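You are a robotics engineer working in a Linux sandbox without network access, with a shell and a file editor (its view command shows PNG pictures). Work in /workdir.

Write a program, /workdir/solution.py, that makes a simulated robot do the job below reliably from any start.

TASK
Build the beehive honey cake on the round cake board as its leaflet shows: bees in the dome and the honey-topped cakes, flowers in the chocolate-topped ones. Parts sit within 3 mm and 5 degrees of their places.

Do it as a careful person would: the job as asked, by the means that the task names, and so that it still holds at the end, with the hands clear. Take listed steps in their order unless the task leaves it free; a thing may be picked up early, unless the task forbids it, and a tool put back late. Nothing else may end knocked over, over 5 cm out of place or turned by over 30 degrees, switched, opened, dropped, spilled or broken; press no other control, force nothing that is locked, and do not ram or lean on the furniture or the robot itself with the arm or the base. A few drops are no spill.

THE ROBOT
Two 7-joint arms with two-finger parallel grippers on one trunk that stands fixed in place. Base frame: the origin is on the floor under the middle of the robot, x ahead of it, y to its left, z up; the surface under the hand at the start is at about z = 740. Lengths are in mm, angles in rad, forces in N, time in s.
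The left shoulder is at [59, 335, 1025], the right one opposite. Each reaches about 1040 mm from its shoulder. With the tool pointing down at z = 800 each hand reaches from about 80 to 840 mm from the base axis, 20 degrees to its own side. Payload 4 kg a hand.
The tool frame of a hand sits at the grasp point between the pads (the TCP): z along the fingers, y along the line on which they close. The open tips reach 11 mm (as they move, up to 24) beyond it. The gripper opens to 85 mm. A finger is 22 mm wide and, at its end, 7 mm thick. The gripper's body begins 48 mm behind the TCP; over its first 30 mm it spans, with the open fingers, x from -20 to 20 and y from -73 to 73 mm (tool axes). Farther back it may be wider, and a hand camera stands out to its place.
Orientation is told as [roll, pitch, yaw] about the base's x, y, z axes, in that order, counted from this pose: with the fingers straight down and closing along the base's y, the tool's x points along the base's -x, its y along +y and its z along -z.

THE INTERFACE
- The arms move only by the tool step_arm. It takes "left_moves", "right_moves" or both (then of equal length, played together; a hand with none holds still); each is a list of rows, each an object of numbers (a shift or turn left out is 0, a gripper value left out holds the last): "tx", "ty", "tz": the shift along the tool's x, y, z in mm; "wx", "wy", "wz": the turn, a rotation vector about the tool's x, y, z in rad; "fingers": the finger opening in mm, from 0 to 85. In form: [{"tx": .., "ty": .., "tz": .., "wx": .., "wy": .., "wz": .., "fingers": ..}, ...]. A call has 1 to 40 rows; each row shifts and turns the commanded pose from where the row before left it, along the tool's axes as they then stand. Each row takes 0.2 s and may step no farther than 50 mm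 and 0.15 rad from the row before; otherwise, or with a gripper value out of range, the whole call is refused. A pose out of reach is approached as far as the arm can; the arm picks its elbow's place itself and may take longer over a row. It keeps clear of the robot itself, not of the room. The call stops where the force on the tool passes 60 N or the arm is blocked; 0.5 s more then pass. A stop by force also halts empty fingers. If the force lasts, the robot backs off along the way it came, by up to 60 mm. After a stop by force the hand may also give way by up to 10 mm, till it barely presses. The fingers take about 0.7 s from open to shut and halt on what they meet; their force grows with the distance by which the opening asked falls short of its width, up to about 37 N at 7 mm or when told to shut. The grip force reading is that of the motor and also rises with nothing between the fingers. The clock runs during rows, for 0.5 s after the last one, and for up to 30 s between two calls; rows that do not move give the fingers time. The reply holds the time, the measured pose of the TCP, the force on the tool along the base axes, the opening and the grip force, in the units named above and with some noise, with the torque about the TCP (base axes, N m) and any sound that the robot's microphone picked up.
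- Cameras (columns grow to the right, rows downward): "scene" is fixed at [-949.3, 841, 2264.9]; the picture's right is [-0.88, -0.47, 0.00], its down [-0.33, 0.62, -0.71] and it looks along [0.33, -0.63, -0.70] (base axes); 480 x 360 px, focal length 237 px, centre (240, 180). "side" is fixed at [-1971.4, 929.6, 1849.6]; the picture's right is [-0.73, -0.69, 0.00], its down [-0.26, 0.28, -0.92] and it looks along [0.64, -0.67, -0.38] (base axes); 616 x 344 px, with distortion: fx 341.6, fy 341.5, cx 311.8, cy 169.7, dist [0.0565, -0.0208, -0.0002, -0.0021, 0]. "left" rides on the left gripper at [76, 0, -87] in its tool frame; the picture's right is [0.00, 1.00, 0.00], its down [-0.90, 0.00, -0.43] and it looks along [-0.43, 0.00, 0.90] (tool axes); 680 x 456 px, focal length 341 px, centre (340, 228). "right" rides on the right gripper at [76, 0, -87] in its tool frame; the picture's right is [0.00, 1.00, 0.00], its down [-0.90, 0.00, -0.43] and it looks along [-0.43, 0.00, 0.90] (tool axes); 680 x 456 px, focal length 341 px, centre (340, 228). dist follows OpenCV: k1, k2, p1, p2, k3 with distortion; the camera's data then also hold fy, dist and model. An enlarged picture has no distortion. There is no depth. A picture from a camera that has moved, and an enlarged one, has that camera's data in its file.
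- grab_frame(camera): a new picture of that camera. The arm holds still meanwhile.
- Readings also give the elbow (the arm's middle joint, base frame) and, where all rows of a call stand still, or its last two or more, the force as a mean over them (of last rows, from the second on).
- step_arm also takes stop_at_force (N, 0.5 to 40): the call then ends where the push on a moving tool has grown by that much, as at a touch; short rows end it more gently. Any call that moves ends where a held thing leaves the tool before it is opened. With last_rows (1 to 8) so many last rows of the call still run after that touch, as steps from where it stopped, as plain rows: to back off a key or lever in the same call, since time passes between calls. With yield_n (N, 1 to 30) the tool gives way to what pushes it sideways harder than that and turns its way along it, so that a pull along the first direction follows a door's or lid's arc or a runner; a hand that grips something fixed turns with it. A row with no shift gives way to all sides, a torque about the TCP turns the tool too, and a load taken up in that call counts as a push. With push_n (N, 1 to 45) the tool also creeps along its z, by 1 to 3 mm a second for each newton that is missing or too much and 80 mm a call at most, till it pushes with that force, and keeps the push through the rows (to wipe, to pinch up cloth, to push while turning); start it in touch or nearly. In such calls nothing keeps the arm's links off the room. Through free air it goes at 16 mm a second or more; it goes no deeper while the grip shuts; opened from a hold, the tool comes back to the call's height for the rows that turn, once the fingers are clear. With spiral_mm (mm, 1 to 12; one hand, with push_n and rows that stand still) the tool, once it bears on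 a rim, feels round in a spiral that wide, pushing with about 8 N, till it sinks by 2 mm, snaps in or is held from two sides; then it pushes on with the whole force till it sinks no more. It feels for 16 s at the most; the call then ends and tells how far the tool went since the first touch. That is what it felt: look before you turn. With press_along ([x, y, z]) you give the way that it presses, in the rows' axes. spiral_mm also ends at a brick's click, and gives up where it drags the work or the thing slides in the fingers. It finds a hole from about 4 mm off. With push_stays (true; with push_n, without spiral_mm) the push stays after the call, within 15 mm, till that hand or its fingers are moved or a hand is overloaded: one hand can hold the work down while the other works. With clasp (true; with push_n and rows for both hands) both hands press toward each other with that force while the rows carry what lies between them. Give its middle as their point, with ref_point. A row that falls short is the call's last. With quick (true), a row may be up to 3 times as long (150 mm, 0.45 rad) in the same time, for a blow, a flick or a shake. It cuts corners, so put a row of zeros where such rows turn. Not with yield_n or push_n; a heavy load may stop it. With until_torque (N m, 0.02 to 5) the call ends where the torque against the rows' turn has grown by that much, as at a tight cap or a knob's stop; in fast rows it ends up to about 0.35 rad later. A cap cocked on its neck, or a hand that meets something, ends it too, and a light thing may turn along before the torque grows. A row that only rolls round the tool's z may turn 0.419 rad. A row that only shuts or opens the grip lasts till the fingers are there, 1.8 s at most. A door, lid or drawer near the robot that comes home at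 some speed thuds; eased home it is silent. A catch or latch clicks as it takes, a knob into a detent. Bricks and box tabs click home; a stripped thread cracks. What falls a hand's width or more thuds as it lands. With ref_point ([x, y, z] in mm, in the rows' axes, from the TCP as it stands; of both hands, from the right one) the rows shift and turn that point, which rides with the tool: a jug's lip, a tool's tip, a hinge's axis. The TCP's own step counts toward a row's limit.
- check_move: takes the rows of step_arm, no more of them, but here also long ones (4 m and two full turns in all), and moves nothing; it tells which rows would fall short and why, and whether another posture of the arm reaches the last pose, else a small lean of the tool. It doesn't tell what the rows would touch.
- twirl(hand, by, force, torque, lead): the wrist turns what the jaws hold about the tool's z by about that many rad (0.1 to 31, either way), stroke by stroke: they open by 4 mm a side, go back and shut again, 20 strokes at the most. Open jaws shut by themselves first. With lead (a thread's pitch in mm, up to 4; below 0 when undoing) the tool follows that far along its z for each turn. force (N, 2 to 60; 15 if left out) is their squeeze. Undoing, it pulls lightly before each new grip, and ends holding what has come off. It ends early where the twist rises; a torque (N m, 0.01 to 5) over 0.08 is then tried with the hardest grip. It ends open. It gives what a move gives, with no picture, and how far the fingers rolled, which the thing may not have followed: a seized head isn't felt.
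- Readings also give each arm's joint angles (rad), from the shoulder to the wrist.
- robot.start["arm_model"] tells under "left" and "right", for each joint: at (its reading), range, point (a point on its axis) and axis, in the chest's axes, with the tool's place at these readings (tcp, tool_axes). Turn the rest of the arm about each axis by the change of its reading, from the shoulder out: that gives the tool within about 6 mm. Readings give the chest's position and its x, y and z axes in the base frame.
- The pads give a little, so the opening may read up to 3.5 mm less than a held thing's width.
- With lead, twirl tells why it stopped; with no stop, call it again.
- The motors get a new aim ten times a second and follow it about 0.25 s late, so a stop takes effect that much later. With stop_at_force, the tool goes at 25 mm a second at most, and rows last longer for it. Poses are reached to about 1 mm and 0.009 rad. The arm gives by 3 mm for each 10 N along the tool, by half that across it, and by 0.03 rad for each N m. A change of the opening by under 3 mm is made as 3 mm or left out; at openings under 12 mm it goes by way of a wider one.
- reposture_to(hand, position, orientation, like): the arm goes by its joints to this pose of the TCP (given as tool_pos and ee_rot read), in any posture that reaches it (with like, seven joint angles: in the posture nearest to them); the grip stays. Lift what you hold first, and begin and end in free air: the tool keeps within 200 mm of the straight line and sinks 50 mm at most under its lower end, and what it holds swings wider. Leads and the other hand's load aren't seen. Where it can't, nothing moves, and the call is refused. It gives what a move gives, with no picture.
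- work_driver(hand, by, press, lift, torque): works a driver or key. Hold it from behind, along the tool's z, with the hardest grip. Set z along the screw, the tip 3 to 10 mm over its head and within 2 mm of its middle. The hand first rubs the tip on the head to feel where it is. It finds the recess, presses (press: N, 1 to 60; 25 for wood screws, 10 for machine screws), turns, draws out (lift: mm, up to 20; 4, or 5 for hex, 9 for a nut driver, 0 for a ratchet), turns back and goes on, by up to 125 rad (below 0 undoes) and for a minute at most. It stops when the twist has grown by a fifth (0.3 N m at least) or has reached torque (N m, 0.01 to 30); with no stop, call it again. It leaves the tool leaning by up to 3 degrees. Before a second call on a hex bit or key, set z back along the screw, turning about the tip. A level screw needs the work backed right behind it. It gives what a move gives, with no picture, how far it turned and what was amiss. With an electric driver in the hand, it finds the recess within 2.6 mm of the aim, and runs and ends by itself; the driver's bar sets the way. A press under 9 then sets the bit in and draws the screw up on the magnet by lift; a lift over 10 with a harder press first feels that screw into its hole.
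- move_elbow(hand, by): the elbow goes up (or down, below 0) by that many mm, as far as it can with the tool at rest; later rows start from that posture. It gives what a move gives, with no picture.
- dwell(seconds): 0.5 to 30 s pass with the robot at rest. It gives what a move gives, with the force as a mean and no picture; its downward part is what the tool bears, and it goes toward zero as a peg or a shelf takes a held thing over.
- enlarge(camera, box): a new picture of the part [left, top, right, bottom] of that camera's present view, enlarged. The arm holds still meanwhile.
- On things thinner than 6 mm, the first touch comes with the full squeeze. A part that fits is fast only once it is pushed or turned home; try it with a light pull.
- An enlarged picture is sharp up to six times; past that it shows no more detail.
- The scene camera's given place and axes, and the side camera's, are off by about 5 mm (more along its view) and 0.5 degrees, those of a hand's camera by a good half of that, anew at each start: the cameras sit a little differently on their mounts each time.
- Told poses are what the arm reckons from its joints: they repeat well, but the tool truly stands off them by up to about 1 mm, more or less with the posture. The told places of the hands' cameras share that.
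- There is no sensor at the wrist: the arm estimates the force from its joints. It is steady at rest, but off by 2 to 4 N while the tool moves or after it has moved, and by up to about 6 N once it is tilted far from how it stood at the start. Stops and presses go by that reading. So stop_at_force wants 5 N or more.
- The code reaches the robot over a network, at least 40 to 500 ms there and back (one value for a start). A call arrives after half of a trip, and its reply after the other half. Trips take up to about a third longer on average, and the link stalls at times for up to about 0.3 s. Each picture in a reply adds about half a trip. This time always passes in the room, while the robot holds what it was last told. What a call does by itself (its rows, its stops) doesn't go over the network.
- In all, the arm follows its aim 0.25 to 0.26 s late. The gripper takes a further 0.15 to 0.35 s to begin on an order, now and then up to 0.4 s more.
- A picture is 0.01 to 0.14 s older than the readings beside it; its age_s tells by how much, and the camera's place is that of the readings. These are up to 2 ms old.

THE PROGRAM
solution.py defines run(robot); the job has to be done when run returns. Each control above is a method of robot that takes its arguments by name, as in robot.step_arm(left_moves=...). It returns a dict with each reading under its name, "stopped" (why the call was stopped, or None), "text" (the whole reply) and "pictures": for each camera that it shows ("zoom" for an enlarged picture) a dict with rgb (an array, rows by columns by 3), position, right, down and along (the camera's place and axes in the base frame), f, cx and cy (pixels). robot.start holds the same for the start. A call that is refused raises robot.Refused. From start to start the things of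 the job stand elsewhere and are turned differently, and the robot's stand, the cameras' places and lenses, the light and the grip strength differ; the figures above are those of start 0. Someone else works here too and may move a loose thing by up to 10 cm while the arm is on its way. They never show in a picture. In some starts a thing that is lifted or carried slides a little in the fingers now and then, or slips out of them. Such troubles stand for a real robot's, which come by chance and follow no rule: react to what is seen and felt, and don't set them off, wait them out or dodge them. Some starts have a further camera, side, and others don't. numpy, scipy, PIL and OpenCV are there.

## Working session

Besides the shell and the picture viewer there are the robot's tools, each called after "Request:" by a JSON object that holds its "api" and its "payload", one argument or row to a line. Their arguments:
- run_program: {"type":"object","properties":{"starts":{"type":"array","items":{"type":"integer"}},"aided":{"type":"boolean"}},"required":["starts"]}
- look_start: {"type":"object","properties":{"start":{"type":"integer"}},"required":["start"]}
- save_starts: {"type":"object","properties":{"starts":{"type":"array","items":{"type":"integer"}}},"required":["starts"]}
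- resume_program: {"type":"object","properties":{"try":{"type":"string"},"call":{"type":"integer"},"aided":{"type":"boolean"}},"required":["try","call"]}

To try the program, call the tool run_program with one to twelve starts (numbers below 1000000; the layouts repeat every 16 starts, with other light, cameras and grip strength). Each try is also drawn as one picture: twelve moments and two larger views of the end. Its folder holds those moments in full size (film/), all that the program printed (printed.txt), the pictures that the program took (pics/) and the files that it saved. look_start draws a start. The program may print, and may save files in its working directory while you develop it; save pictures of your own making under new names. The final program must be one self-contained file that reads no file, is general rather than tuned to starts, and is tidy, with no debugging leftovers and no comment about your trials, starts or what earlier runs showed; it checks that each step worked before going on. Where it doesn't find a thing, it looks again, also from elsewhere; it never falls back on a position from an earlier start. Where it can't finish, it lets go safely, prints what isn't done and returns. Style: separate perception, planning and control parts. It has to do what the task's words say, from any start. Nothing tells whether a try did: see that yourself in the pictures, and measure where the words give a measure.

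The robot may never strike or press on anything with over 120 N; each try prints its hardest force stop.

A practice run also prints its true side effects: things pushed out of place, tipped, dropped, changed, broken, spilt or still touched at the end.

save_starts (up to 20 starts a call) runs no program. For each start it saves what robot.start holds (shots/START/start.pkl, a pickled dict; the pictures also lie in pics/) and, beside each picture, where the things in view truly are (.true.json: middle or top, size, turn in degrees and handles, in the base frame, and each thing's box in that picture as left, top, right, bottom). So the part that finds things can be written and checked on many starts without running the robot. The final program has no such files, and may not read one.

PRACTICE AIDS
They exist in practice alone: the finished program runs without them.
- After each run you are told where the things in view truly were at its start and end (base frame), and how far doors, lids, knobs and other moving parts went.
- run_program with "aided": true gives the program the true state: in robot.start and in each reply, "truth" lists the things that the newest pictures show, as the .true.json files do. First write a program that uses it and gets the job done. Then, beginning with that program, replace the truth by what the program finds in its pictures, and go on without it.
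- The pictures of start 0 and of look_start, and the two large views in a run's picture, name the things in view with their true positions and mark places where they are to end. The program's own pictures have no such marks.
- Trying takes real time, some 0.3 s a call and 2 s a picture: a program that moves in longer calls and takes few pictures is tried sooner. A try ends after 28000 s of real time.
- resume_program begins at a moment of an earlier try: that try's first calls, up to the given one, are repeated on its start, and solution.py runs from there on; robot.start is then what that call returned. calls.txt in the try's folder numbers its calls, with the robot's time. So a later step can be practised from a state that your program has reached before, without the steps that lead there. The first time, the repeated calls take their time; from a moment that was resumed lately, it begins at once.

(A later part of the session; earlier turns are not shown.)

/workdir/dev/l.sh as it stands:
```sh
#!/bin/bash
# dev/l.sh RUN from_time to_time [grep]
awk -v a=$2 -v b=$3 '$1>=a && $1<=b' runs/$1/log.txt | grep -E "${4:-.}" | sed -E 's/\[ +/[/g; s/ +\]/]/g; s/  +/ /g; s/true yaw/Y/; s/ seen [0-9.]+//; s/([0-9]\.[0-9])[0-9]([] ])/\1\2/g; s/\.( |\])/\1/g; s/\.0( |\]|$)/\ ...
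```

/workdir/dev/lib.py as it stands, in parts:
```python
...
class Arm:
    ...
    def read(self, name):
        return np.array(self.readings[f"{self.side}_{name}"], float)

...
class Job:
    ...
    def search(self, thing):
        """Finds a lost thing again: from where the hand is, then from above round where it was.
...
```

Request:
{"api": "run_program", "payload": {
  "starts": [0,10,11],
  "aided": true
}}

```text
start 0: the program ran to its end; ended at 1229 s after 709 calls; force stops 0; side effects: none; picture: runs/017_start0/film.png
truly, at the start (base frame, mm): round cake board middle [653.0, 95.0, 753.0], turned -89.0 degrees; doorway cake layer middle [458.0, 364.0, 748.0], turned 85.0 degrees; widest plain cake layer middle [754.0, 300.0, 748.0], turned -91.0 degrees; wide cake layer middle [845.0, 448.0, 748.0], turned 9.0 degrees; medium cake layer middle [611.0, 476.0, 748.0], turned 119.0 degrees; solid cake layer middle [865.0, -184.0, 748.0], turned -74.0 degrees; glazed cake dome middle [718.0, -277.0, 751.0], turned -153.0 degrees; honey-topped comb cake middle [614.0, -96.0, 756.0], turned 132.0 degrees; chocolate-topped comb cake middle [762.0, -102.0, 756.0], turned 165.0 degrees; honey-topped comb cake middle [949.0, -159.0, 756.0], turned 13.0 degrees; chocolate-topped comb cake middle [405.0, -113.0, 756.0], turned 88.0 degrees; honey-topped comb cake middle [335.0, -245.0, 756.0], turned -17.0 degrees; chocolate-topped comb cake middle [623.0, -249.0, 756.0], turned -124.0 degrees; sugar bee middle [682.0, -129.0, 747.0], turned -154.0 degrees; sugar flower middle [617.0, -425.0, 756.0], turned -166.0 degrees; sugar bee middle [632.0, -383.0, 747.0], turned -91.0 degrees
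truly, at the end (base frame, mm): round cake board middle [653.0, 95.0, 753.0], turned -89.0 degrees; doorway cake layer middle [652.0, 97.0, 767.0], turned -90.0 degrees; widest plain cake layer middle [658.0, 120.0, 782.0], turned -33.0 degrees; wide cake layer middle [845.0, 448.0, 748.0], turned 9.0 degrees; medium cake layer middle [561.0, 320.0, 748.0], turned 97.0 degrees; narrow cake layer middle [788.0, -430.0, 748.0], turned 140.0 degrees; solid cake layer middle [865.0, -184.0, 748.0], turned -74.0 degrees; honey-topped comb cake middle [614.0, -96.0, 756.0], turned 132.0 degrees; chocolate-topped comb cake middle [762.0, -102.0, 756.0], turned 165.0 degrees; honey-topped comb cake middle [949.0, -159.0, 756.0], turned 13.0 degrees; chocolate-topped comb cake middle [405.0, -113.0, 756.0], turned 88.0 degrees; honey-topped comb cake middle [335.0, -245.0, 756.0], turned -17.0 degrees; chocolate-topped comb cake middle [623.0, -249.0, 756.0], turned -124.0 degrees; sugar bee middle [632.0, -383.0, 747.0], turned -91.0 degrees; sugar flower middle [467.0, -95.0, 756.0], turned -105.0 degrees; star die middle [355.0, -528.0, 763.0], turned -90.0 degrees
widest plain layer: stopped in row 1 (left hand): the held thing left the tool; the commanded pose is now the measured one
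widest plain layer: stopped in row 7 (left hand): the held thing left the tool; the commanded pose is now the measured one
widest plain layer: the widest plain layer isn't where it was
widest plain layer: stopped in row 1 (left hand): the held thing left the tool; the commanded pose is now the measured one
widest plain layer: stopped in row 3 (left hand): the held thing left the tool; the commanded pose is now the measured one
widest plain layer: stopped in row 3 (left hand): the held thing left the tool; the commanded pose is now the measured one
widest plain layer: stopped in row 1 (left hand): the held thing left the tool; the commanded pose is now the measured one
widest plain layer: stopped in row 2 (left hand): the held thing left the tool; the commanded pose is now the measured one
widest plain layer: stopped in row 3 (left hand): the held thing left the tool; the commanded pose is now the measured one
widest plain layer: stopped in row 3 (left hand): the held thing left the tool; the commanded pose is now the measured one
widest plain layer: stopped in row 2 (left hand): the held thing left the tool; the commanded pose is now the measured one
widest plain layer: stopped in row 7 (left hand): the held thing left the tool; the commanded pose is now the measured one
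Not in place: 1 x widest plain layer, 1 x wide layer, 1 x medium layer, 1 x narrow layer, 1 x solid layer, 1 x dome, 3 x honey-topped cake, 3 x chocolate-topped cake, 4 x sugar bee, 3 x sugar flower

start 10: the program ran to its end; ended at 2503 s after 1360 calls; force stops 0; side effects: none; picture: runs/017_start10/film.png
truly, at the start (base frame, mm): round cake board middle [588.0, 104.0, 753.0], turned -90.0 degrees; doorway cake layer middle [426.0, 375.0, 748.0], turned -119.0 degrees; widest plain cake layer middle [695.0, 305.0, 748.0], turned -90.0 degrees; wide cake layer middle [828.0, 437.0, 748.0], turned -73.0 degrees; medium cake layer middle [566.0, 349.0, 748.0], turned 1.0 degrees; narrow cake layer middle [698.0, -207.0, 748.0], turned -157.0 degrees; solid cake layer middle [792.0, -373.0, 748.0], turned -177.0 degrees; glazed cake dome middle [590.0, -202.0, 751.0], turned 125.0 degrees; honey-topped comb cake middle [642.0, -416.0, 756.0], turned 20.0 degrees; chocolate-topped comb cake middle [321.0, -124.0, 756.0], turned 71.0 degrees; honey-topped comb cake middle [409.0, -287.0, 756.0], turned 114.0 degrees; chocolate-topped comb cake middle [536.0, -441.0, 756.0], turned -154.0 degrees; honey-topped comb cake middle [393.0, 4.0, 756.0], turned -84.0 degrees; chocolate-topped comb cake middle [810.0, -232.0, 756.0], turned 66.0 degrees; sugar bee middle [690.0, -114.0, 747.0], turned -116.0 degrees; sugar flower middle [541.0, -129.0, 756.0], turned 93.0 degrees
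truly, at the end (base frame, mm): round cake board middle [588.0, 104.0, 753.0], turned -90.0 degrees; doorway cake layer middle [587.0, 105.0, 768.0], turned -91.0 degrees; widest plain cake layer middle [587.0, 104.0, 784.0], turned -104.0 degrees; wide cake layer middle [588.0, 105.0, 800.0], turned -158.0 degrees; medium cake layer middle [587.0, 105.0, 816.0], turned -29.0 degrees; narrow cake layer middle [587.0, 105.0, 832.0], turned -80.0 degrees; solid cake layer middle [587.0, 105.0, 848.0], turned -131.0 degrees; glazed cake dome middle [588.0, 105.0, 867.0], turned -129.0 degrees; honey-topped comb cake middle [666.0, 150.0, 776.0], turned -30.0 degrees; chocolate-topped comb cake middle [510.0, 58.0, 776.0], turned 30.0 degrees; honey-topped comb cake middle [590.0, 11.0, 784.0], turned -80.0 degrees; chocolate-topped comb cake middle [587.0, 195.0, 776.0], turned -150.0 degrees; honey-topped comb cake middle [508.0, 149.0, 776.0], turned -30.0 degrees; chocolate-topped comb cake middle [667.0, 59.0, 776.0], turned 30.0 degrees; sugar flower middle [394.0, -9.0, 746.0], turned 164.0 degrees; sugar flower middle [370.0, -147.0, 746.0], turned -26.0 degrees
6 (left hand): the held thing left the tool; the commanded pose is now the measured one
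honey-topped cake: stopped in row 6 (left hand): the held thing left the tool; the commanded pose is now the measured one
honey-topped cake: stopped in row 3 (left hand): the held thing left the tool; the commanded pose is now the measured one
honey-topped cake: it lies otherwise than it seemed
honey-topped cake: stopped in row 1 (right hand): the held thing left the tool; the commanded pose is now the measured one
honey-topped cake: stopped in row 5 (right hand): the force on the tool changed by as much as was asked; the commanded pose now lies on the row's line, as far along as the tool got
honey-topped cake: stopped in row 5 (right hand): the held thing left the tool; the commanded pose is now the measured one
honey-topped cake: stopped in row 6 (left hand): the held thing left the tool; the commanded pose is now the measured one
honey-topped cake: stopped in row 3 (right hand): the held thing left the tool; the commanded pose is now the measured one
honey-topped cake: stopped in row 3 (right hand): the held thing left the tool; the commanded pose is now the measured one
honey-topped cake: it lies otherwise than it seemed
honey-topped cake: stopped in row 6 (right hand): the held thing left the tool; the commanded pose is now the measured one
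honey-topped cake: stopped in row 7 (right hand): the held thing left the tool; the commanded pose is now the measured one
honey-topped cake: stopped in row 5 (right hand): the held thing left the tool; the commanded pose is now the measured one
honey-topped cake: it lies otherwise than it seemed
honey-topped cake: it lies otherwise than it seemed
honey-topped cake: stopped in row 3 (right hand): the held thing left the tool; the commanded pose is now the measured one
honey-topped cake: stopped in row 4 (right hand): the held thing left the tool; the commanded pose is now the measured one
honey-topped cake: it lies otherwise than it seemed
honey-topped cake: stopped in row 4 (right hand): the held thing left the tool; the commanded pose is now the measured one
honey-topped cake: the honey-topped cake isn't where it was
honey-topped cake: stopped in row 6 (right hand): the held thing left the tool; the commanded pose is now the measured one
honey-topped cake: stopped in row 3 (right hand): the held thing left the tool; the commanded pose is now the measured one
Not in place: 1 x honey-topped cake, 2 x sugar bee, 3 x sugar flower

start 11: the program ran to its end; ended at 1099 s after 586 calls; force stops 0; side effects: none; picture: runs/017_start11/film.png
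truly, at the start (base frame, mm): round cake board middle [663.0, 98.0, 753.0], turned -89.0 degrees; doorway cake layer middle [580.0, 522.0, 748.0], turned -27.0 degrees; widest plain cake layer middle [711.0, 315.0, 748.0], turned 72.0 degrees; wide cake layer middle [735.0, 450.0, 748.0], turned -90.0 degrees; medium cake layer middle [372.0, 260.0, 748.0], turned -7.0 degrees; narrow cake layer middle [790.0, -105.0, 748.0], turned -90.0 degrees; solid cake layer middle [774.0, -214.0, 748.0], turned -173.0 degrees; glazed cake dome middle [810.0, -338.0, 751.0], turned 141.0 degrees; honey-topped comb cake middle [355.0, -172.0, 756.0], turned -97.0 degrees; chocolate-topped comb cake middle [709.0, -108.0, 756.0], turned -84.0 degrees; honey-topped comb cake middle [339.0, 4.0, 756.0], turned 166.0 degrees; chocolate-topped comb cake middle [456.0, -71.0, 756.0], turned 47.0 degrees; honey-topped comb cake middle [600.0, -424.0, 756.0], turned 177.0 degrees; chocolate-topped comb cake middle [673.0, -270.0, 756.0], turned -158.0 degrees; sugar bee middle [474.0, 53.0, 747.0], turned 144.0 degrees; sugar flower middle [604.0, -210.0, 756.0], turned -159.0 degrees
truly, at the end (base frame, mm): round cake board middle [663.0, 98.0, 753.0], turned -89.0 degrees; doorway cake layer middle [663.0, 96.0, 767.0], turned -90.0 degrees; widest plain cake layer middle [662.0, 99.0, 782.0], turned -9.0 degrees; wide cake layer middle [662.0, 99.0, 798.0], turned -43.0 degrees; medium cake layer middle [663.0, 100.0, 814.0], turned -122.0 degrees; narrow cake layer middle [663.0, 99.0, 830.0], turned -15.0 degrees; solid cake layer middle [663.0, 99.0, 846.0], turned -158.0 degrees; glazed cake dome middle [663.0, 99.0, 865.0], turned -173.0 degrees; honey-topped comb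 cake middle [584.0, 143.0, 776.0], turned -89.0 degrees; chocolate-topped comb cake middle [662.0, 189.0, 776.0], turned -89.0 degrees; honey-topped comb cake middle [742.0, 146.0, 776.0], turned -149.0 degrees; chocolate-topped comb cake middle [585.0, 52.0, 776.0], turned -29.0 degrees; honey-topped comb cake middle [664.0, 8.0, 776.0], turned -29.0 degrees; chocolate-topped comb cake middle [743.0, 55.0, 776.0], turned 150.0 degrees; sugar flower middle [586.0, 52.0, 790.0], turned -161.0 degrees; star die middle [355.0, -528.0, 763.0], turned -90.0 degrees
widest plain layer: stopped in row 3 (left hand): the held thing left the tool; the commanded pose is now the measured one
widest plain layer: stopped in row 1 (left hand): the held thing left the tool; the commanded pose is now the measured one
widest plain layer: it lies otherwise than it seemed
medium layer: stopped in row 7 (left hand): the force on the tool changed by as much as was asked; the commanded pose now lies on the row's line, as far along as the tool got
dome: the dome isn't where it was
sugar bee: it lies otherwise than it seemed
```

```bash
cd /workdir; dev/l.sh 017_start0 130 420 | cut -c1-170
```

```text
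 142 c80 p42 doorway l [459 364.3 740] yaw -0 tilt 0 q 1 d [1.2 -0 0] ERR [1.1 0.3 0] Y 85 tilt 0 foot 740
 153 c83 p43 doorway l [458.2 364.1 740] yaw -0 tilt 0 q 1 d [-0.8 -0.2 0] ERR [0.3 0.1 0] Y 85 tilt 0 foot 740
 153 c83 door yaw 86 ERR [0.3 0.1 0] Y 85 tilt 0 foot 740
 153 c83 PLAN doorway layer [458 364 740] 0s left cost 0.5 w30.1 lean 0 az 116 cam- > goal lean 0 az -59 cam-
 160 c85 p44 doorway l [457.9 364.2 740] yaw 86 tilt 0 q 1 d [-0.4 0.2 0] ERR [-0.1 0.3 0] Y 85 tilt 0 foot 740
 163 c87 p45 doorway l [457.7 364.2 740] yaw 86 tilt 0 q 1 d [-0.1 -0 0] ERR [-0.2 0.3 0] Y 85 tilt 0 foot 740
 166 c88 lowered off [-0 0.8 -0.1] F [-1.3 2.5 1.4] gap 38.1 grip 0
 168 c89 gap asked 26.5 is 28 force 6.4
 176 c92 p46 held q 0.9 sq 0.1 d [0.8 0.5 1.2] turn [-0.8 0.2 0] ERR [0.7 0.7 0.9] Y -89 tilt 2 foot 806
 176 c92 p46 board [652.6 95.9 766] yaw -88.7 tilt 0 q 0.9 d [-0.7 -0.1 0] ERR [-0.3 0.9 0] Y -89 tilt 0 foot 740
 179 c94 p47 held q 1 sq 0.1 d [0 0.2 0.2] turn [-0.4 0 0] ERR [-0.4 0.2 -0.5] Y -90 tilt 1 foot 768
 179 c94 p47 board [652.6 95.8 766] yaw -88.7 tilt 0 q 0.9 d [-0 -0.1 0] ERR [-0.3 0.8 0] Y -89 tilt 0 foot 740
 185 c97 lowered off [-0.1 0.7 0.3] F [-2.9 2 0.5] gap 26.9 grip 2.6
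 186 c98 gap asked 38.1 is 38.1 force 0
 189 c100 p48 doorway l [652.9 96.3 760] yaw -88.7 tilt 0 q 1 d [0.3 0.5 0] ERR [-0 0.4 0] Y -90 tilt 0 foot 760
 192 c102 p49 doorway l [652.5 96.3 760] yaw -88.7 tilt 0 q 1 d [-0.4 -0 0] ERR [-0.5 0.3 0] Y -90 tilt 0 foot 760
 192 c102 door yaw -90 ERR [-0.5 0.3 0] Y -90 tilt 0 foot 760
 192 c102 CHECK doorway layer 0.5/1.3 True
 192 c102 FILL 0 doorway layer True
 192 c102 PLAN widest plain layer [754 300 740] 0s left cost 0.4 w30.3 lean 0 az -75 cam- > goal lean 0 az -29 cam-
 196 c104 p50 widest pl [753.2 300 740] yaw -0 tilt 0 q 1 d [-0.6 -0.4 0] ERR [-0.8 0 0] Y -91 tilt 0 foot 740
 199 c106 p51 widest pl [753.3 300 740] yaw -0 tilt 0 q 1 d [0.1 0 0] ERR [-0.6 0.1 0] Y -91 tilt 0 foot 740
 202 c107 lowered off [-0.4 -0.4 0.2] F [-2.6 3 1.1] gap 38.1 grip 0
 205 c108 gap asked 26.7 is 26.9 force 11.7
 206 c109 MISHAP stopped in row 1 (left hand): the held thing left the tool; the commanded pose is now the measured one
 208 c110 MISHAP stopped in row 7 (left hand): the held thing left the tool; the commanded pose is now the measured one
 208 c111 p52 held None NONE ERR [1.2 3.4 49.4] Y -92 tilt 0 foot 740
 211 c112 gap asked 38.3 is 38.1 force 0.1
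 211 c112 MISHAP the widest plain layer isn't where it was
 211 c113 detect p53 0s [('widest pl', [751.0, 298.0, 737])]
 215 c115 p54 widest pl [750.5 296.8 737.4] yaw 0.1 tilt 0 q 0.7 d [-0.3 -0.9 0] ERR [-1.5 -0.2 -2.6] Y -92 tilt 0 foot 740
 215 c115 PLAN widest plain layer [751 297 737] 0s left cost 0.3 w30.3 lean 0 az 60 cam- > goal lean 0 az -14 cam-
 219 c117 p55 widest pl [751.6 297 737.4] yaw 0.1 tilt 0 q 1 d [1.1 0.3 0] ERR [-0.4 0.1 -2.6] Y -92 tilt 0 foot 740
 222 c119 p56 widest pl [751.5 297.2 737.4] yaw 0.1 tilt 0 q 1 d [-0 0.2 0] ERR [-0.4 0.3 -2.6] Y -92 tilt 0 foot 740
 225 c120 lowered off [-0.1 -0.3 -0.1] F [-2.3 1.2 -0.5] gap 38.1 grip 0.1
 227 c121 gap asked 26.7 is 28 force 5.9
 233 c124 p57 held q 0.9 sq 0.1 d [-1.5 0.1 -0.3] turn [-0.9 0 -0] ERR [-2 0.2 -0.8] Y -167 tilt 1 foot 827
 233 c124 p57 board [652.1 95.5 766] yaw -88.7 tilt 0 q 0.9 d [-0.5 -0.3 0] ERR [-0.8 0.6 0] Y -89 tilt 0 foot 740
 236 c126 p58 held q 0.9 sq 0.1 d [-0.1 0.1 0] turn [0.4 -0.5 0] ERR [-2 -0 -1.1] Y -166 tilt 2 foot 785
 236 c126 p58 board [652.1 95.4 766] yaw -88.6 tilt 0 q 0.9 d [0 -0.1 0] ERR [-0.8 0.5 0] Y -89 tilt 0 foot 740
 240 c128 lowered off [0.3 0.7 0.2] F [-1.8 2 -2.3] gap 27.2 grip 2.9
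 242 c129 gap asked 38.3 is 38.1 force 0
 244 c131 p59 widest pl [651.3 97.3 772.2] yaw -73.6 tilt 2 q 0.8 d [-0.9 1.8 -3.8] ERR [-2.5 1.5 -3.8] Y -167 tilt 0 foot 776
 244 c131 CHECK widest plain layer 4.3/2 False
 244 c131 PLAN widest plain layer [651 97 772] 0s left cost 0.4 w30.3 lean 0 az -14 cam- > goal lean 2 az -14 cam-
 247 c133 p60 widest pl [651.3 97.3 772.2] yaw -73.6 tilt 0 q 0.8 d [0 0 0] ERR [-2.7 1.4 -3.8] Y -167 tilt 0 foot 776
 250 c135 p61 widest pl [652.7 97.1 774.6] yaw -73.6 tilt 1.8 q 0.8 d [1.4 -0.2 2.5] ERR [-1.2 1.4 -1.3] Y -167 tilt 0 foot 776
 255 c137 lowered off [-0.3 0.7 0.1] F [-1.1 1.7 -1.3] gap 38.1 grip 0
 258 c138 gap asked 26.7 is 27.2 force 3.9
 262 c141 p62 held q 1 sq 0.1 d [-0.9 -0.1 0.3] turn [1.5 -0.2 0] ERR [-1.4 -0.7 -0.9] Y -168 tilt 2 foot 824
 262 c141 p62 board [652.1 95.8 766] yaw -88.7 tilt 0 q 0.9 d [-0.1 0.4 0] ERR [-0.9 0.8 0] Y -89 tilt 0 foot 740
 265 c143 p63 held q 0.7 sq 0.1 d [-0.7 0.2 0.2] turn [-0.2 -0.5 -0] ERR [-1.6 0.4 -1.5] Y -168 tilt 1 foot 786
 265 c143 p63 board [652.2 95.7 766] yaw -88.6 tilt 0 q 0.9 d [0.1 -0.1 0] ERR [-0.8 0.7 0] Y -89 tilt 0 foot 740
 273 c147 lowered off [0.6 0.6 -0.3] F [-2.1 3.2 0.3] gap 27.2 grip 3
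 275 c148 gap asked 38.3 is 38.1 force 0
 277 c150 p64 widest pl [652.2 97 772.7] yaw -73.6 tilt 1.9 q 0.8 d [0 1.4 -3.3] ERR [-2.6 1.2 -3.3] Y -168 tilt 0 foot 776
 277 c150 CHECK widest plain layer 3.6/1.9 False
 277 c150 PLAN widest plain layer [652 97 773] 0s left cost 0.4 w30.3 lean 0 az -14 cam- > goal lean 2 az -14 cam-
 280 c152 p65 widest pl [652 97.3 772.7] yaw -73.6 tilt 0 q 0.8 d [-0.2 0.3 0] ERR [-2.9 1.4 -3.3] Y -168 tilt 0 foot 776
 282 c154 p66 widest pl [652.8 97.2 772.7] yaw -73.6 tilt 0 q 0.9 d [0.8 -0.1 0] ERR [-2.2 1.3 -3.3] Y -168 tilt 0 foot 776
 288 c156 lowered off [0.5 0.3 -0.1] F [-3.1 1.7 -0.1] gap 38.1 grip 0.1
 290 c157 gap asked 26.7 is 28 force 6.3
 294 c160 p67 held q 1 sq 0 d [-1.1 0 -0.4] turn [-0.8 -1 -0] ERR [-1.7 -0.1 -1.8] Y -169 tilt 1 foot 828
 294 c160 p67 board [652.2 95.7 766] yaw -88.6 tilt 0 q 0.9 d [0 0.1 0] ERR [-0.8 0.8 0] Y -89 tilt 0 foot 740
 296 c162 p68 held q 1 sq 0 d [0.5 -0.1 -0.5] turn [0.5 0.3 0] ERR [-1.2 -0 -1.9] Y -169 tilt 2 foot 786
 296 c162 p68 board [652.1 95.7 766] yaw -88.6 tilt 0 q 0.9 d [-0.1 -0 0] ERR [-0.8 0.7 0] Y -89 tilt 0 foot 740
 304 c166 lowered off [0.2 0.1 -0.6] F [-2.2 1.2 1.1] gap 27.2 grip 2.5
 306 c167 gap asked 38.3 is 38.1 force 0.1
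 308 c169 p69 widest pl [651.2 96.8 772.6] yaw -73.6 tilt 1.8 q 0.8 d [-0.9 1.1 -3.3] ERR [-2.6 1 -3.3] Y -169 tilt 0 foot 776
 308 c169 CHECK widest plain layer 3.6/1.8 False
 308 c169 PLAN widest plain layer [651 97 773] 0s left cost 0.4 w30.3 lean 0 az -14 cam- > goal lean 2 az -14 cam-
 311 c171 p70 widest pl [651.2 96.6 772.6] yaw -73.6 tilt 0 q 0.8 d [-0 -0.2 0] ERR [-2.8 0.7 -3.3] Y -169 tilt 0 foot 776
 314 c173 p71 widest pl [651.8 96.7 772.6] yaw -73.6 tilt 0 q 0.8 d [0.7 0 0] ERR [-2.1 0.7 -3.3] Y -169 tilt 0 foot 776
 317 c174 lowered off [-0.3 0.2 0.4] F [0.2 2.5 0.2] gap 38.1 grip 0.1
 319 c175 gap asked 26.7 is 27.5 force 6.4
 323 c178 p72 held q 1 sq 0 d [-2.5 0 -1] turn [-0.4 -0.6 -0] ERR [-1.8 0.1 -1.9] Y -171 tilt 1 foot 828
 323 c178 p72 board [652.4 95.7 766] yaw -88.6 tilt 0 q 0.9 d [0.3 0 0] ERR [-0.6 0.7 0] Y -89 tilt 0 foot 740
 326 c180 p73 held q 1 sq 0.1 d [0.3 0.1 -0.6] turn [-0 0.4 -0] ERR [-2 0.2 -1.2] Y -171 tilt 1 foot 787
 326 c180 p73 board [652.2 95.6 766] yaw -88.6 tilt 0 q 0.9 d [-0.2 -0.1 0] ERR [-0.8 0.7 0] Y -89 tilt 0 foot 740
 330 c182 lowered off [0.7 0 -0.4] F [-1.8 2.8 -1] gap 26.9 grip 3.3
 332 c183 gap asked 38.3 is 38.7 force 0.1
 334 c185 p74 widest pl [652.7 96.1 772.9] yaw -73.6 tilt 1.9 q 0.8 d [0.5 0.5 -3.1] ERR [-2.1 0.4 -3.1] Y -171 tilt 0 foot 776
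 334 c185 CHECK widest plain layer 3.3/1.9 False
 334 c185 PLAN widest plain layer [653 96 773] 0s left cost 0.4 w30.3 lean 0 az -14 cam- > goal lean 2 az -14 cam-
 337 c187 p75 widest pl [652.2 96.4 772.9] yaw -73.6 tilt 0 q 0.8 d [-0.5 0.2 0] ERR [-2.7 0.4 -3.1] Y -171 tilt 0 foot 776
 339 c189 p76 widest pl [653 96.3 772.9] yaw -73.6 tilt 0 q 0.8 d [0.8 -0 0] ERR [-1.9 0.4 -3.1] Y -171 tilt 0 foot 776
 344 c191 lowered off [-0.2 0.5 -0.2] F [-3.5 2.4 0.3] gap 38.7 grip 0.1
 346 c192 gap asked 26.7 is 28 force 7.4
 350 c195 p77 held q 1 sq 0 d [-1.6 0.1 -0.6] turn [-0.4 -0.3 -0] ERR [-1.8 0.3 -1.4] Y -172 tilt 1 foot 828
 350 c195 p77 board [652 95.8 766] yaw -88.7 tilt 0 q 0.9 d [-0.2 0.1 0] ERR [-0.9 0.8 0] Y -89 tilt 0 foot 740
 353 c197 p78 held q 1 sq 0.1 d [0.3 0 -0.4] turn [0.2 0.2 -0] ERR [-1.9 -0.4 -1] Y -172 tilt 2 foot 785
 353 c197 p78 board [652 95.7 766] yaw -88.6 tilt 0 q 0.9 d [-0.1 -0.1 0] ERR [-1 0.7 0] Y -89 tilt 0 foot 740
 356 c198 lowered off [0.5 -0.3 -0.4] F [0.2 2.6 -1.7] gap 26.9 grip 2.7
 358 c199 gap asked 38.3 is 38.7 force 0.2
 360 c201 p79 widest pl [652 96.1 773] yaw -73.6 tilt 1.8 q 0.8 d [0.1 0.5 -3] ERR [-1.7 0.4 -3] Y -172 tilt 0 foot 776
 360 c201 CHECK widest plain layer 3.0/1.8 False
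 360 c201 PLAN widest plain layer [652 96 773] 0s left cost 0.4 w30.3 lean 0 az -14 cam- > goal lean 2 az -14 cam-
 363 c203 p80 widest pl [651.7 96.3 773] yaw -73.6 tilt 0 q 0.8 d [-0.3 0.1 0] ERR [-2.2 0.3 -3] Y -172 tilt 0 foot 776
 365 c205 p81 widest pl [652.2 96.2 773] yaw -73.6 tilt 0 q 0.9 d [0.4 -0 0] ERR [-1.8 0.3 -3] Y -172 tilt 0 foot 776
 370 c207 lowered off [0.1 0.4 0.2] F [-3.3 3.7 1.5] gap 38.7 grip 0
 372 c208 gap asked 26.7 is 28 force 6.2
 377 c211 p82 held None NONE ERR [-0.7 -0.4 -26.3] Y 131 tilt 11 foot 841
 385 c213 lowered off [-132.8 224.7 -0.3] F [-2.1 3.3 -0.3] gap 27.2 grip 1.8
 387 c214 gap asked 38.3 is 38.1 force 0.1
 389 c215 LAID DOWN
 389 c215 MISHAP the widest plain layer isn't where it was
 389 c216 detect p83 0s [('widest pl', [524.0, 325.0, 738])]
 394 c218 p84 widest pl [524.4 324.9 737.9] yaw -73.6 tilt 0 q 0.7 d [0.5 -0.3 0] ERR [0.4 0.9 -2] Y 136 tilt 0 foot 740
 394 c218 PLAN widest plain layer [524 325 738] 0s left cost 0.3 w30.3 lean 0 az 46 cam- > goal lean 0 az -29 cam-
 397 c220 p85 widest pl [524.4 324.7 737.9] yaw -73.6 tilt 0 q 1 d [0 -0.2 0] ERR [0.5 0.7 -2] Y 136 tilt 0 foot 740
 399 c222 p86 widest pl [523.9 325.1 737.9] yaw -73.6 tilt 0 q 0.8 d [-0.5 0.4 0] ERR [-0.1 1.1 -2] Y 136 tilt 0 foot 740
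 403 c223 lowered off [-0 -0.2 0.2] F [-1 4 0.7] gap 38.1 grip 0
 405 c224 gap asked 26.7 is 27.5 force 4.5
 410 c227 p87 held q 0.9 sq 0 d [-0.7 0 0.6] turn [-0.8 0.8 0] ERR [2 4.9 -1.5] Y 61 tilt 1 foot 826
 410 c227 p87 board [652.5 95.8 766] yaw -88.8 tilt 0 q 0.9 d [0.5 0.1 0] ERR [-0.5 0.8 0] Y -89 tilt 0 foot 740
 413 c229 p88 held q 0.9 sq 0 d [-0.6 -0.1 0] turn [1.1 -0.1 -0] ERR [3.2 5.3 -1.8] Y 62 tilt 1 foot 787
 413 c229 p88 board [652.3 95.9 766] yaw -88.7 tilt 0 q 0.9 d [-0.1 0.1 0] ERR [-0.6 0.9 0] Y -89 tilt 0 foot 740
 418 c231 lowered off [-0.2 -0.5 -0.3] F [-2.5 2.9 -0.7] gap 27.2 grip 3.4
 419 c232 gap asked 38.3 is 38.1 force 0.1
```

```bash
cd /workdir && dev/l.sh 017_start0 420 640 'MISHAP|gap asked 2|PLAN|held|p[0-9]+ widest' | sed 's/; the commanded.*//' | cut -c1-150 | head -60; python3 -m dev.ev 017_start0 3 54 55 59 60 64 82 87 88 89
```

```text
 422 c234 p89 widest pl [651.2 91.7 773.3] yaw -1.9 tilt 1.6 q 0.9 d [-1.2 -4.2 -2.7] ERR [0 0.7 -0.7] Y 61 tilt 0 foot 774
 422 c234 PLAN widest plain layer [651 92 773] 0s left cost 0.4 w30.3 lean 0 az -32 cam- > goal lean 2 az -29 cam-
 425 c236 p90 widest pl [651.5 92 773.3] yaw -1.9 tilt 0 q 0.9 d [0.3 0.2 0] ERR [0.5 1 -0.7] Y 61 tilt 0 foot 774
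 427 c238 p91 widest pl [651.1 91.7 773.3] yaw -1.9 tilt 0 q 0.9 d [-0.4 -0.3 0] ERR [0.2 0.7 -0.7] Y 61 tilt 0 foot 774
 433 c240 gap asked 26.7 is 25.3 force 29.5
 434 c241 MISHAP stopped in row 1 (left hand): the held thing left the tool
 436 c242 MISHAP stopped in row 3 (left hand): the held thing left the tool
 438 c244 p92 held None NONE ERR [8.1 8.8 49.3] Y 63 tilt 0 foot 774
 440 c245 MISHAP the widest plain layer isn't where it was
 448 c250 p95 widest pl [644.9 84 770.3] yaw -1.9 tilt 1.3 q 0.9 d [1.8 1.2 -5.6] ERR [2.2 1.1 -3.6] Y 63 tilt 0 foot 774
 448 c250 PLAN widest plain layer [645 84 770] 0s left cost 0.3 w30.3 lean 0 az -2 cam- > goal lean 1 az -14 cam-
 453 c252 p96 widest pl [642.3 82.6 770.3] yaw -1.9 tilt 0 q 0.8 d [-2.6 -1.4 0] ERR [-0.6 -0.3 -3.6] Y 63 tilt 0 foot 774
 456 c254 p97 widest pl [643 82.9 770.3] yaw -1.9 tilt 0 q 0.9 d [0.7 0.3 0] ERR [0 -0 -3.6] Y 63 tilt 0 foot 774
 462 c257 gap asked 26.7 is 27.5 force 5.4
 467 c260 p98 held q 1 sq 0 d [-1.4 -0.1 -0.3] turn [0.6 1.3 -0] ERR [-1.3 -3.5 -2.6] Y 50 tilt 1 foot 828
 470 c262 p99 held q 1 sq 0 d [0.2 -0.1 -0.2] turn [0.2 0.2 -0] ERR [-1.8 -3.2 -2.3] Y 51 tilt 1 foot 788
 477 c266 p100 widest pl [653 99.5 770.4] yaw -13.6 tilt 0.6 q 0.7 d [0.9 3.9 -5.5] ERR [-1 0.4 -3.5] Y 51 tilt 0 foot 774
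 477 c266 PLAN widest plain layer [653 100 770] 0s left cost 0.3 w30.3 lean 0 az -14 cam- > goal lean 1 az -29 cam-
 480 c268 p101 widest pl [653.7 100.4 770.4] yaw -13.6 tilt 0 q 0.9 d [0.7 0.9 0] ERR [-0.2 1.4 -3.5] Y 51 tilt 0 foot 774
 483 c270 p102 widest pl [653.7 100.2 770.4] yaw -13.6 tilt 0 q 0.9 d [-0 -0.2 0] ERR [-0.2 1.2 -3.5] Y 51 tilt 0 foot 774
 488 c272 gap asked 26.7 is 27.5 force 5.2
 492 c275 p103 held q 1 sq 0 d [-1.4 0.1 -0.7] turn [-1 0.7 0] ERR [1 3.4 -2.7] Y 36 tilt 1 foot 829
 495 c277 p104 held q 1 sq 0 d [0.1 0 -0.3] turn [0 -0 -0] ERR [1.3 3.5 -2.2] Y 36 tilt 1 foot 787
 502 c281 p105 widest pl [650.8 93.4 770.1] yaw -28.7 tilt 0.5 q 0.7 d [-1.5 -2.4 -5.9] ERR [-0.2 1.4 -3.9] Y 36 tilt 0 foot 774
 502 c281 PLAN widest plain layer [651 93 770] 0s left cost 0.3 w30.3 lean 0 az -29 cam- > goal lean 1 az -29 cam-
 504 c283 p106 widest pl [651 93.4 770.1] yaw -28.7 tilt 0 q 0.9 d [0.3 -0 0] ERR [0.1 1.4 -3.9] Y 36 tilt 0 foot 774
 507 c285 p107 widest pl [651 93 770.1] yaw -28.7 tilt 0 q 0.9 d [0 -0.4 0] ERR [0.1 1 -3.9] Y 36 tilt 0 foot 774
 513 c287 gap asked 26.7 is 27.2 force 4
 517 c290 p108 held q 0.9 sq 0 d [-1.3 0.1 -1.1] turn [-1.3 0.5 -0] ERR [1.4 3.4 -3] Y 36 tilt 0 foot 830
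 520 c292 p109 held q 1 sq 0 d [0.3 0.1 -0.4] turn [0 0.3 -0] ERR [1.6 3.6 -2.5] Y 36 tilt 1 foot 788
 527 c296 p110 widest pl [650.8 93.2 770.1] yaw -28.7 tilt 0.4 q 0.7 d [-1.4 -2.6 -5.8] ERR [-0.2 1.2 -3.8] Y 36 tilt 0 foot 774
 527 c296 PLAN widest plain layer [651 93 770] 0s left cost 0.3 w30.3 lean 0 az -29 cam- > goal lean 0 az -29 cam-
 530 c298 p111 widest pl [651 93.1 770.1] yaw -28.7 tilt 0 q 0.9 d [0.2 -0.1 0] ERR [0.1 1.1 -3.8] Y 36 tilt 0 foot 774
 532 c300 p112 widest pl [651 92.9 770.1] yaw -28.7 tilt 0 q 0.9 d [-0 -0.2 0] ERR [0 0.9 -3.8] Y 36 tilt 0 foot 774
 538 c302 gap asked 26.7 is 28 force 5.6
 542 c305 p113 held q 1 sq 0 d [-1.1 0.1 -0.7] turn [-0.4 -0 0] ERR [1.5 3.5 -3.1] Y 36 tilt 1 foot 828
 544 c307 p114 held q 1 sq 0 d [0.4 0.1 -0.2] turn [-0.6 0.2 -0] ERR [1.6 4 -3.1] Y 36 tilt 1 foot 788
 553 c312 p115 widest pl [651.8 93.5 770.1] yaw -28.6 tilt 0.4 q 0.7 d [-0.6 -2.2 -5.8] ERR [-0.2 1.5 -3.8] Y 36 tilt 0 foot 774
 553 c312 PLAN widest plain layer [652 94 770] 0s left cost 0.3 w30.3 lean 0 az -29 cam- > goal lean 0 az -29 cam-
 555 c314 p116 widest pl [651.8 93.6 770.1] yaw -28.6 tilt 0 q 1 d [0.1 0 0] ERR [-0.1 1.6 -3.8] Y 36 tilt 0 foot 774
 558 c316 p117 widest pl [652 93.5 770.1] yaw -28.6 tilt 0 q 0.9 d [0.1 -0.1 0] ERR [0 1.5 -3.8] Y 36 tilt 0 foot 774
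 564 c318 MISHAP stopped in row 3 (left hand): the held thing left the tool
 566 c319 PLAN widest plain layer [652 93 770] 0s left cost 0.3 w30.3 lean 0 az 1 cam- > goal lean 0 az -14 cam-
 569 c321 p118 widest pl [646.2 97.1 770.1] yaw -28.6 tilt 0 q 0.8 d [-5.8 3.7 0] ERR [-0.8 -0.8 -3.8] Y 39 tilt 0 foot 774
 572 c323 p119 widest pl [646.8 97.5 770.1] yaw -28.6 tilt 0 q 0.9 d [0.6 0.4 0] ERR [-0.2 -0.4 -3.8] Y 39 tilt 0 foot 774
 577 c325 gap asked 26.7 is 27.5 force 13
 578 c326 MISHAP stopped in row 1 (left hand): the held thing left the tool
 580 c328 p120 held q 0.9 sq 0 d [-3.1 -0.8 5.4] turn [1.1 0.1 -0] ERR [-0.2 -4.7 -2.4] Y 34 tilt 3 foot 814
 580 c328 PLAN widest plain layer [644 98 815] 0s left cost 0 w30.3 HELD > goal lean 1 az -14 cam-
 583 c330 p121 held q 0.9 sq 0 d [0.7 -0.4 0.9] turn [1.5 0.6 0] ERR [-1.9 -4.3 -2.7] Y 19 tilt 3 foot 823
 586 c332 p122 held q 0.9 sq 0 d [0.2 -0.2 0.6] turn [1.2 0.1 -0] ERR [-1.4 -4.7 -1.8] Y 19 tilt 3 foot 783
 592 c336 MISHAP stopped in row 2 (left hand): the held thing left the tool
 595 c338 p123 held None NONE ERR [-2.8 -5.1 53.4] Y 19 tilt 0 foot 774
 597 c339 MISHAP the widest plain layer isn't where it was
 602 c342 p125 widest pl [658 100.8 768.4] yaw -43.4 tilt 2 q 0.7 d [0.2 1.7 -7.5] ERR [2.8 0.6 -5.6] Y 19 tilt 0 foot 774
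 602 c342 PLAN widest plain layer [658 101 768] 0s left cost 0.3 w30.3 lean 0 az -73 cam- > goal lean 2 az -29 cam-
 606 c344 p126 widest pl [656.3 102.4 768.4] yaw -43.4 tilt 0 q 0.9 d [-1.7 1.6 0] ERR [1.3 2.4 -5.5] Y 19 tilt 0 foot 774
 608 c346 p127 widest pl [655.9 101.6 771] yaw -43.4 tilt 0.5 q 0.9 d [-0.4 -0.8 2.6] ERR [0.9 1.6 -2.9] Y 19 tilt 0 foot 774
 615 c349 gap asked 26.7 is 27.5 force 4.4
 620 c352 p128 held q 1 sq 0 d [-1.2 0.3 0.1] turn [-1.1 2.7 0] ERR [2.6 5.6 -2.2] Y 66 tilt 3 foot 824
```

View /workdir/view/a.png

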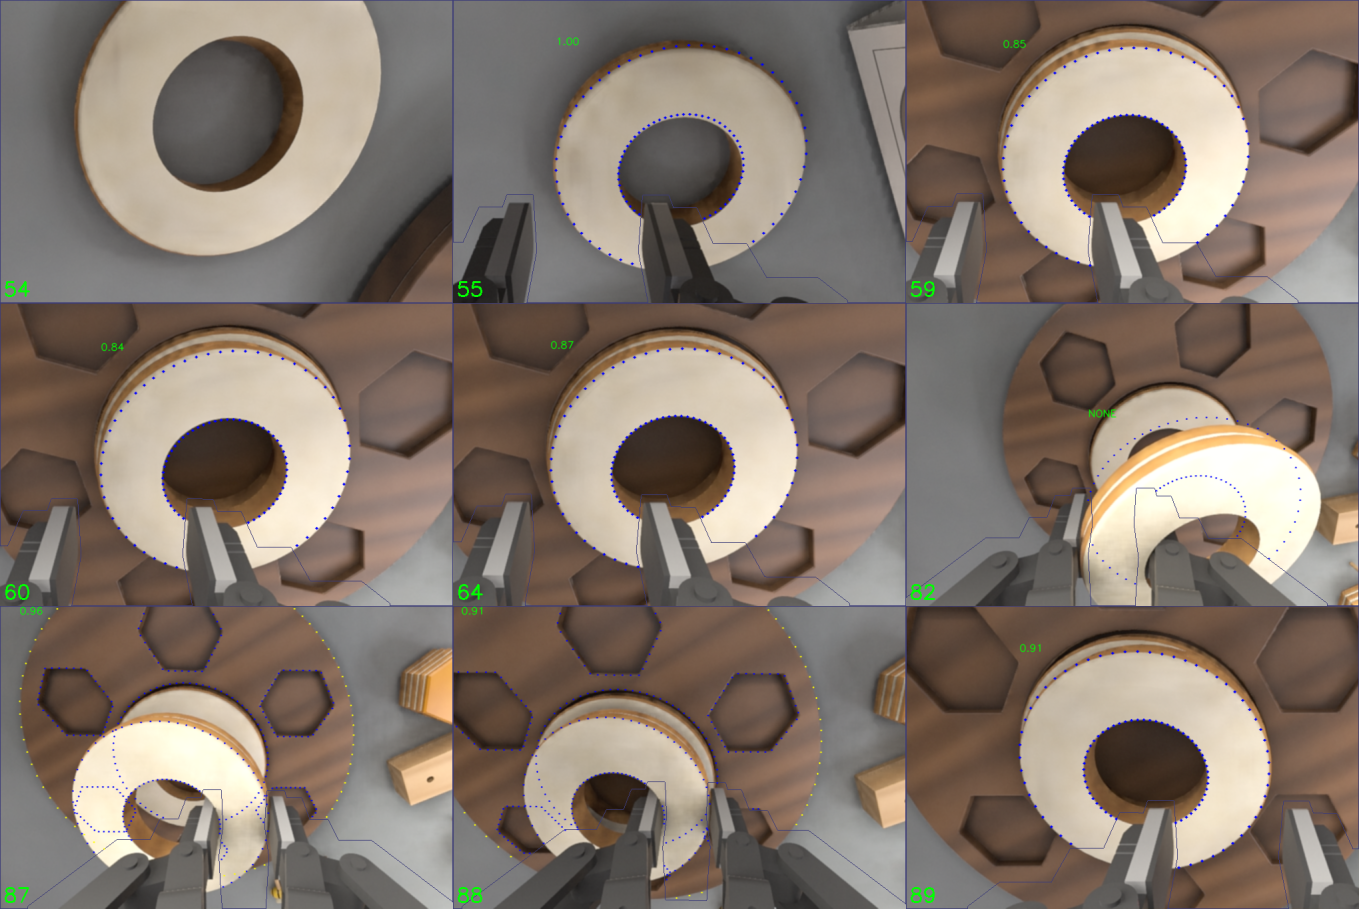

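```bash
cd /workdir && cat > dev/g.py <<'E'
# grip statistics from logs
import sys,re,collections
for run in sys.argv[1:]:
    D=collections.defaultdict(list);L=open(f'runs/{run}/log.txt').read().split('\n')
    for i,l in enumerate(L):
        m=re.search(r'PLAN (.*?) \[.* w([\d.]+) (lean \d+|HELD)',l)
        if m: k,w,ln=m[1][:9],float(m[2]),m[3]
        m=re.search(r'gap asked ([\d.]+) is ([\d.]+) force ([\d.]+)',l)
        if m and float(m[1])<w: D[k].append('%+.1f/%.0f%s'%(float(m[2])-float(m[1]),float(m[3]),'!' if 'left the tool' in L[i+1] else ''))
    print(run)
    for k,v in D.items(): print(' ',k,*v[:28])
E
python3 -m dev.g 017_start10 017_start11 013_start2;  dev/l.sh 017_start10 0 1100 'MISHAP|FILL|LAID' | sed 's/; the commanded.*//' | cut -c1-110 | head -50
```

```text
017_start10
  doorway l +1.1/4
  widest pl +1.2/7
  wide laye +1.4/5
  medium la +1.1/6
  narrow la -3.7/20!
  solid lay -0.1/3
  dome +0.9/3
  honey-top +0.4/3 +0.4/4 +0.1/4 +0.7/4 +0.1/3 +0.1/4 +0.1/3 +0.4/3 +0.7/3 +0.1/4 +0.1/4 +0.1/3 +0.4/2 +0.4/2 +0.4/2 +0.4/4 +0.1/3 -2.1/7! +0.4/1 +0.7/2 +0.1/4 +0.1/3 +0.4/2 +0.1/3 +0.4/2 -0.5/3 +0.1/3 +0.4/2
  chocolate +0.7/3 +0.1/3 +0.1/3
  sugar bee +1.7/15 +1.5/4 +1.6/3 +1.7/14 +2.0/7 +1.5/3 +1.6/5
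  sugar flo +1.6/3 +1.6/3 +0.6/0 +2.4/8 +1.3/6 +0.6/0 +2.4/8
017_start11
  doorway l +1.9/6
  widest pl +1.7/5 +1.7/6
  wide laye +1.4/5
  medium la +1.8/7
  narrow la -0.2/3
  solid lay +0.6/2
  dome +0.4/2
  honey-top +0.4/3 +0.4/3 +0.4/4
  chocolate +1.1/3 +0.4/4 +0.4/4 +0.4/3
  sugar bee +1.6/4 +1.4/4 +1.6/4 +1.4/3 +1.5/4 +1.8/3 +1.6/4 +1.9/15
  sugar flo +1.7/3 +1.3/4 +1.3/4
013_start2
  doorway l +1.9/6
  widest pl +1.4/6
  wide laye +1.9/10
  medium la +1.5/8
  narrow la +0.2/1 +0.8/3
  solid lay +0.6/2
  dome +0.9/2
  honey-top +1.0/3 +0.6/3 +1.0/2
  chocolate +1.0/2 +0.6/2 +1.0/2
  sugar bee +1.1/2 +1.3/4 +1.4/4 +1.7/5 +2.1/5 +1.3/3 +1.4/4 +1.1/4 +1.3/4 +1.4/5 +1.3/5 +1.3/4 +1.4/5 +1.3/5 +1.4/4
  sugar flo +1.5/5 +1.5/4 +1.5/4 +1.5/4 +1.5/4 +1.5/4 +1.5/4 +0.5/23! +0.6/1 +2.5/10
 168 c106 FILL 0 doorway layer True
 191 c121 FILL 1 widest plain layer True
 214 c136 FILL 2 wide layer True
 236 c151 FILL 3 medium layer True
 252 c159 MISHAP stopped in row 2 (right hand): the held thing left the tool
 265 c169 FILL 4 narrow layer True
 289 c184 FILL 5 solid layer True
 315 c200 FILL 6 dome True
 383 c239 FILL 7 honey-topped cake True
 438 c273 FILL 8 honey-topped cake True
 464 c291 FILL 9 honey-topped cake True
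 494 c308 FILL 10 chocolate-topped cake True
 521 c323 FILL 11 chocolate-topped cake True
 553 c339 FILL 12 chocolate-topped cake True
 615 c372 FILL 13 sugar bee True
 650 c391 MISHAP the sugar bee isn't where it was
 815 c413 MISHAP the honey-topped cake isn't where it was
 826 c418 LAID DOWN
 897 c461 FILL 14 sugar bee True
```

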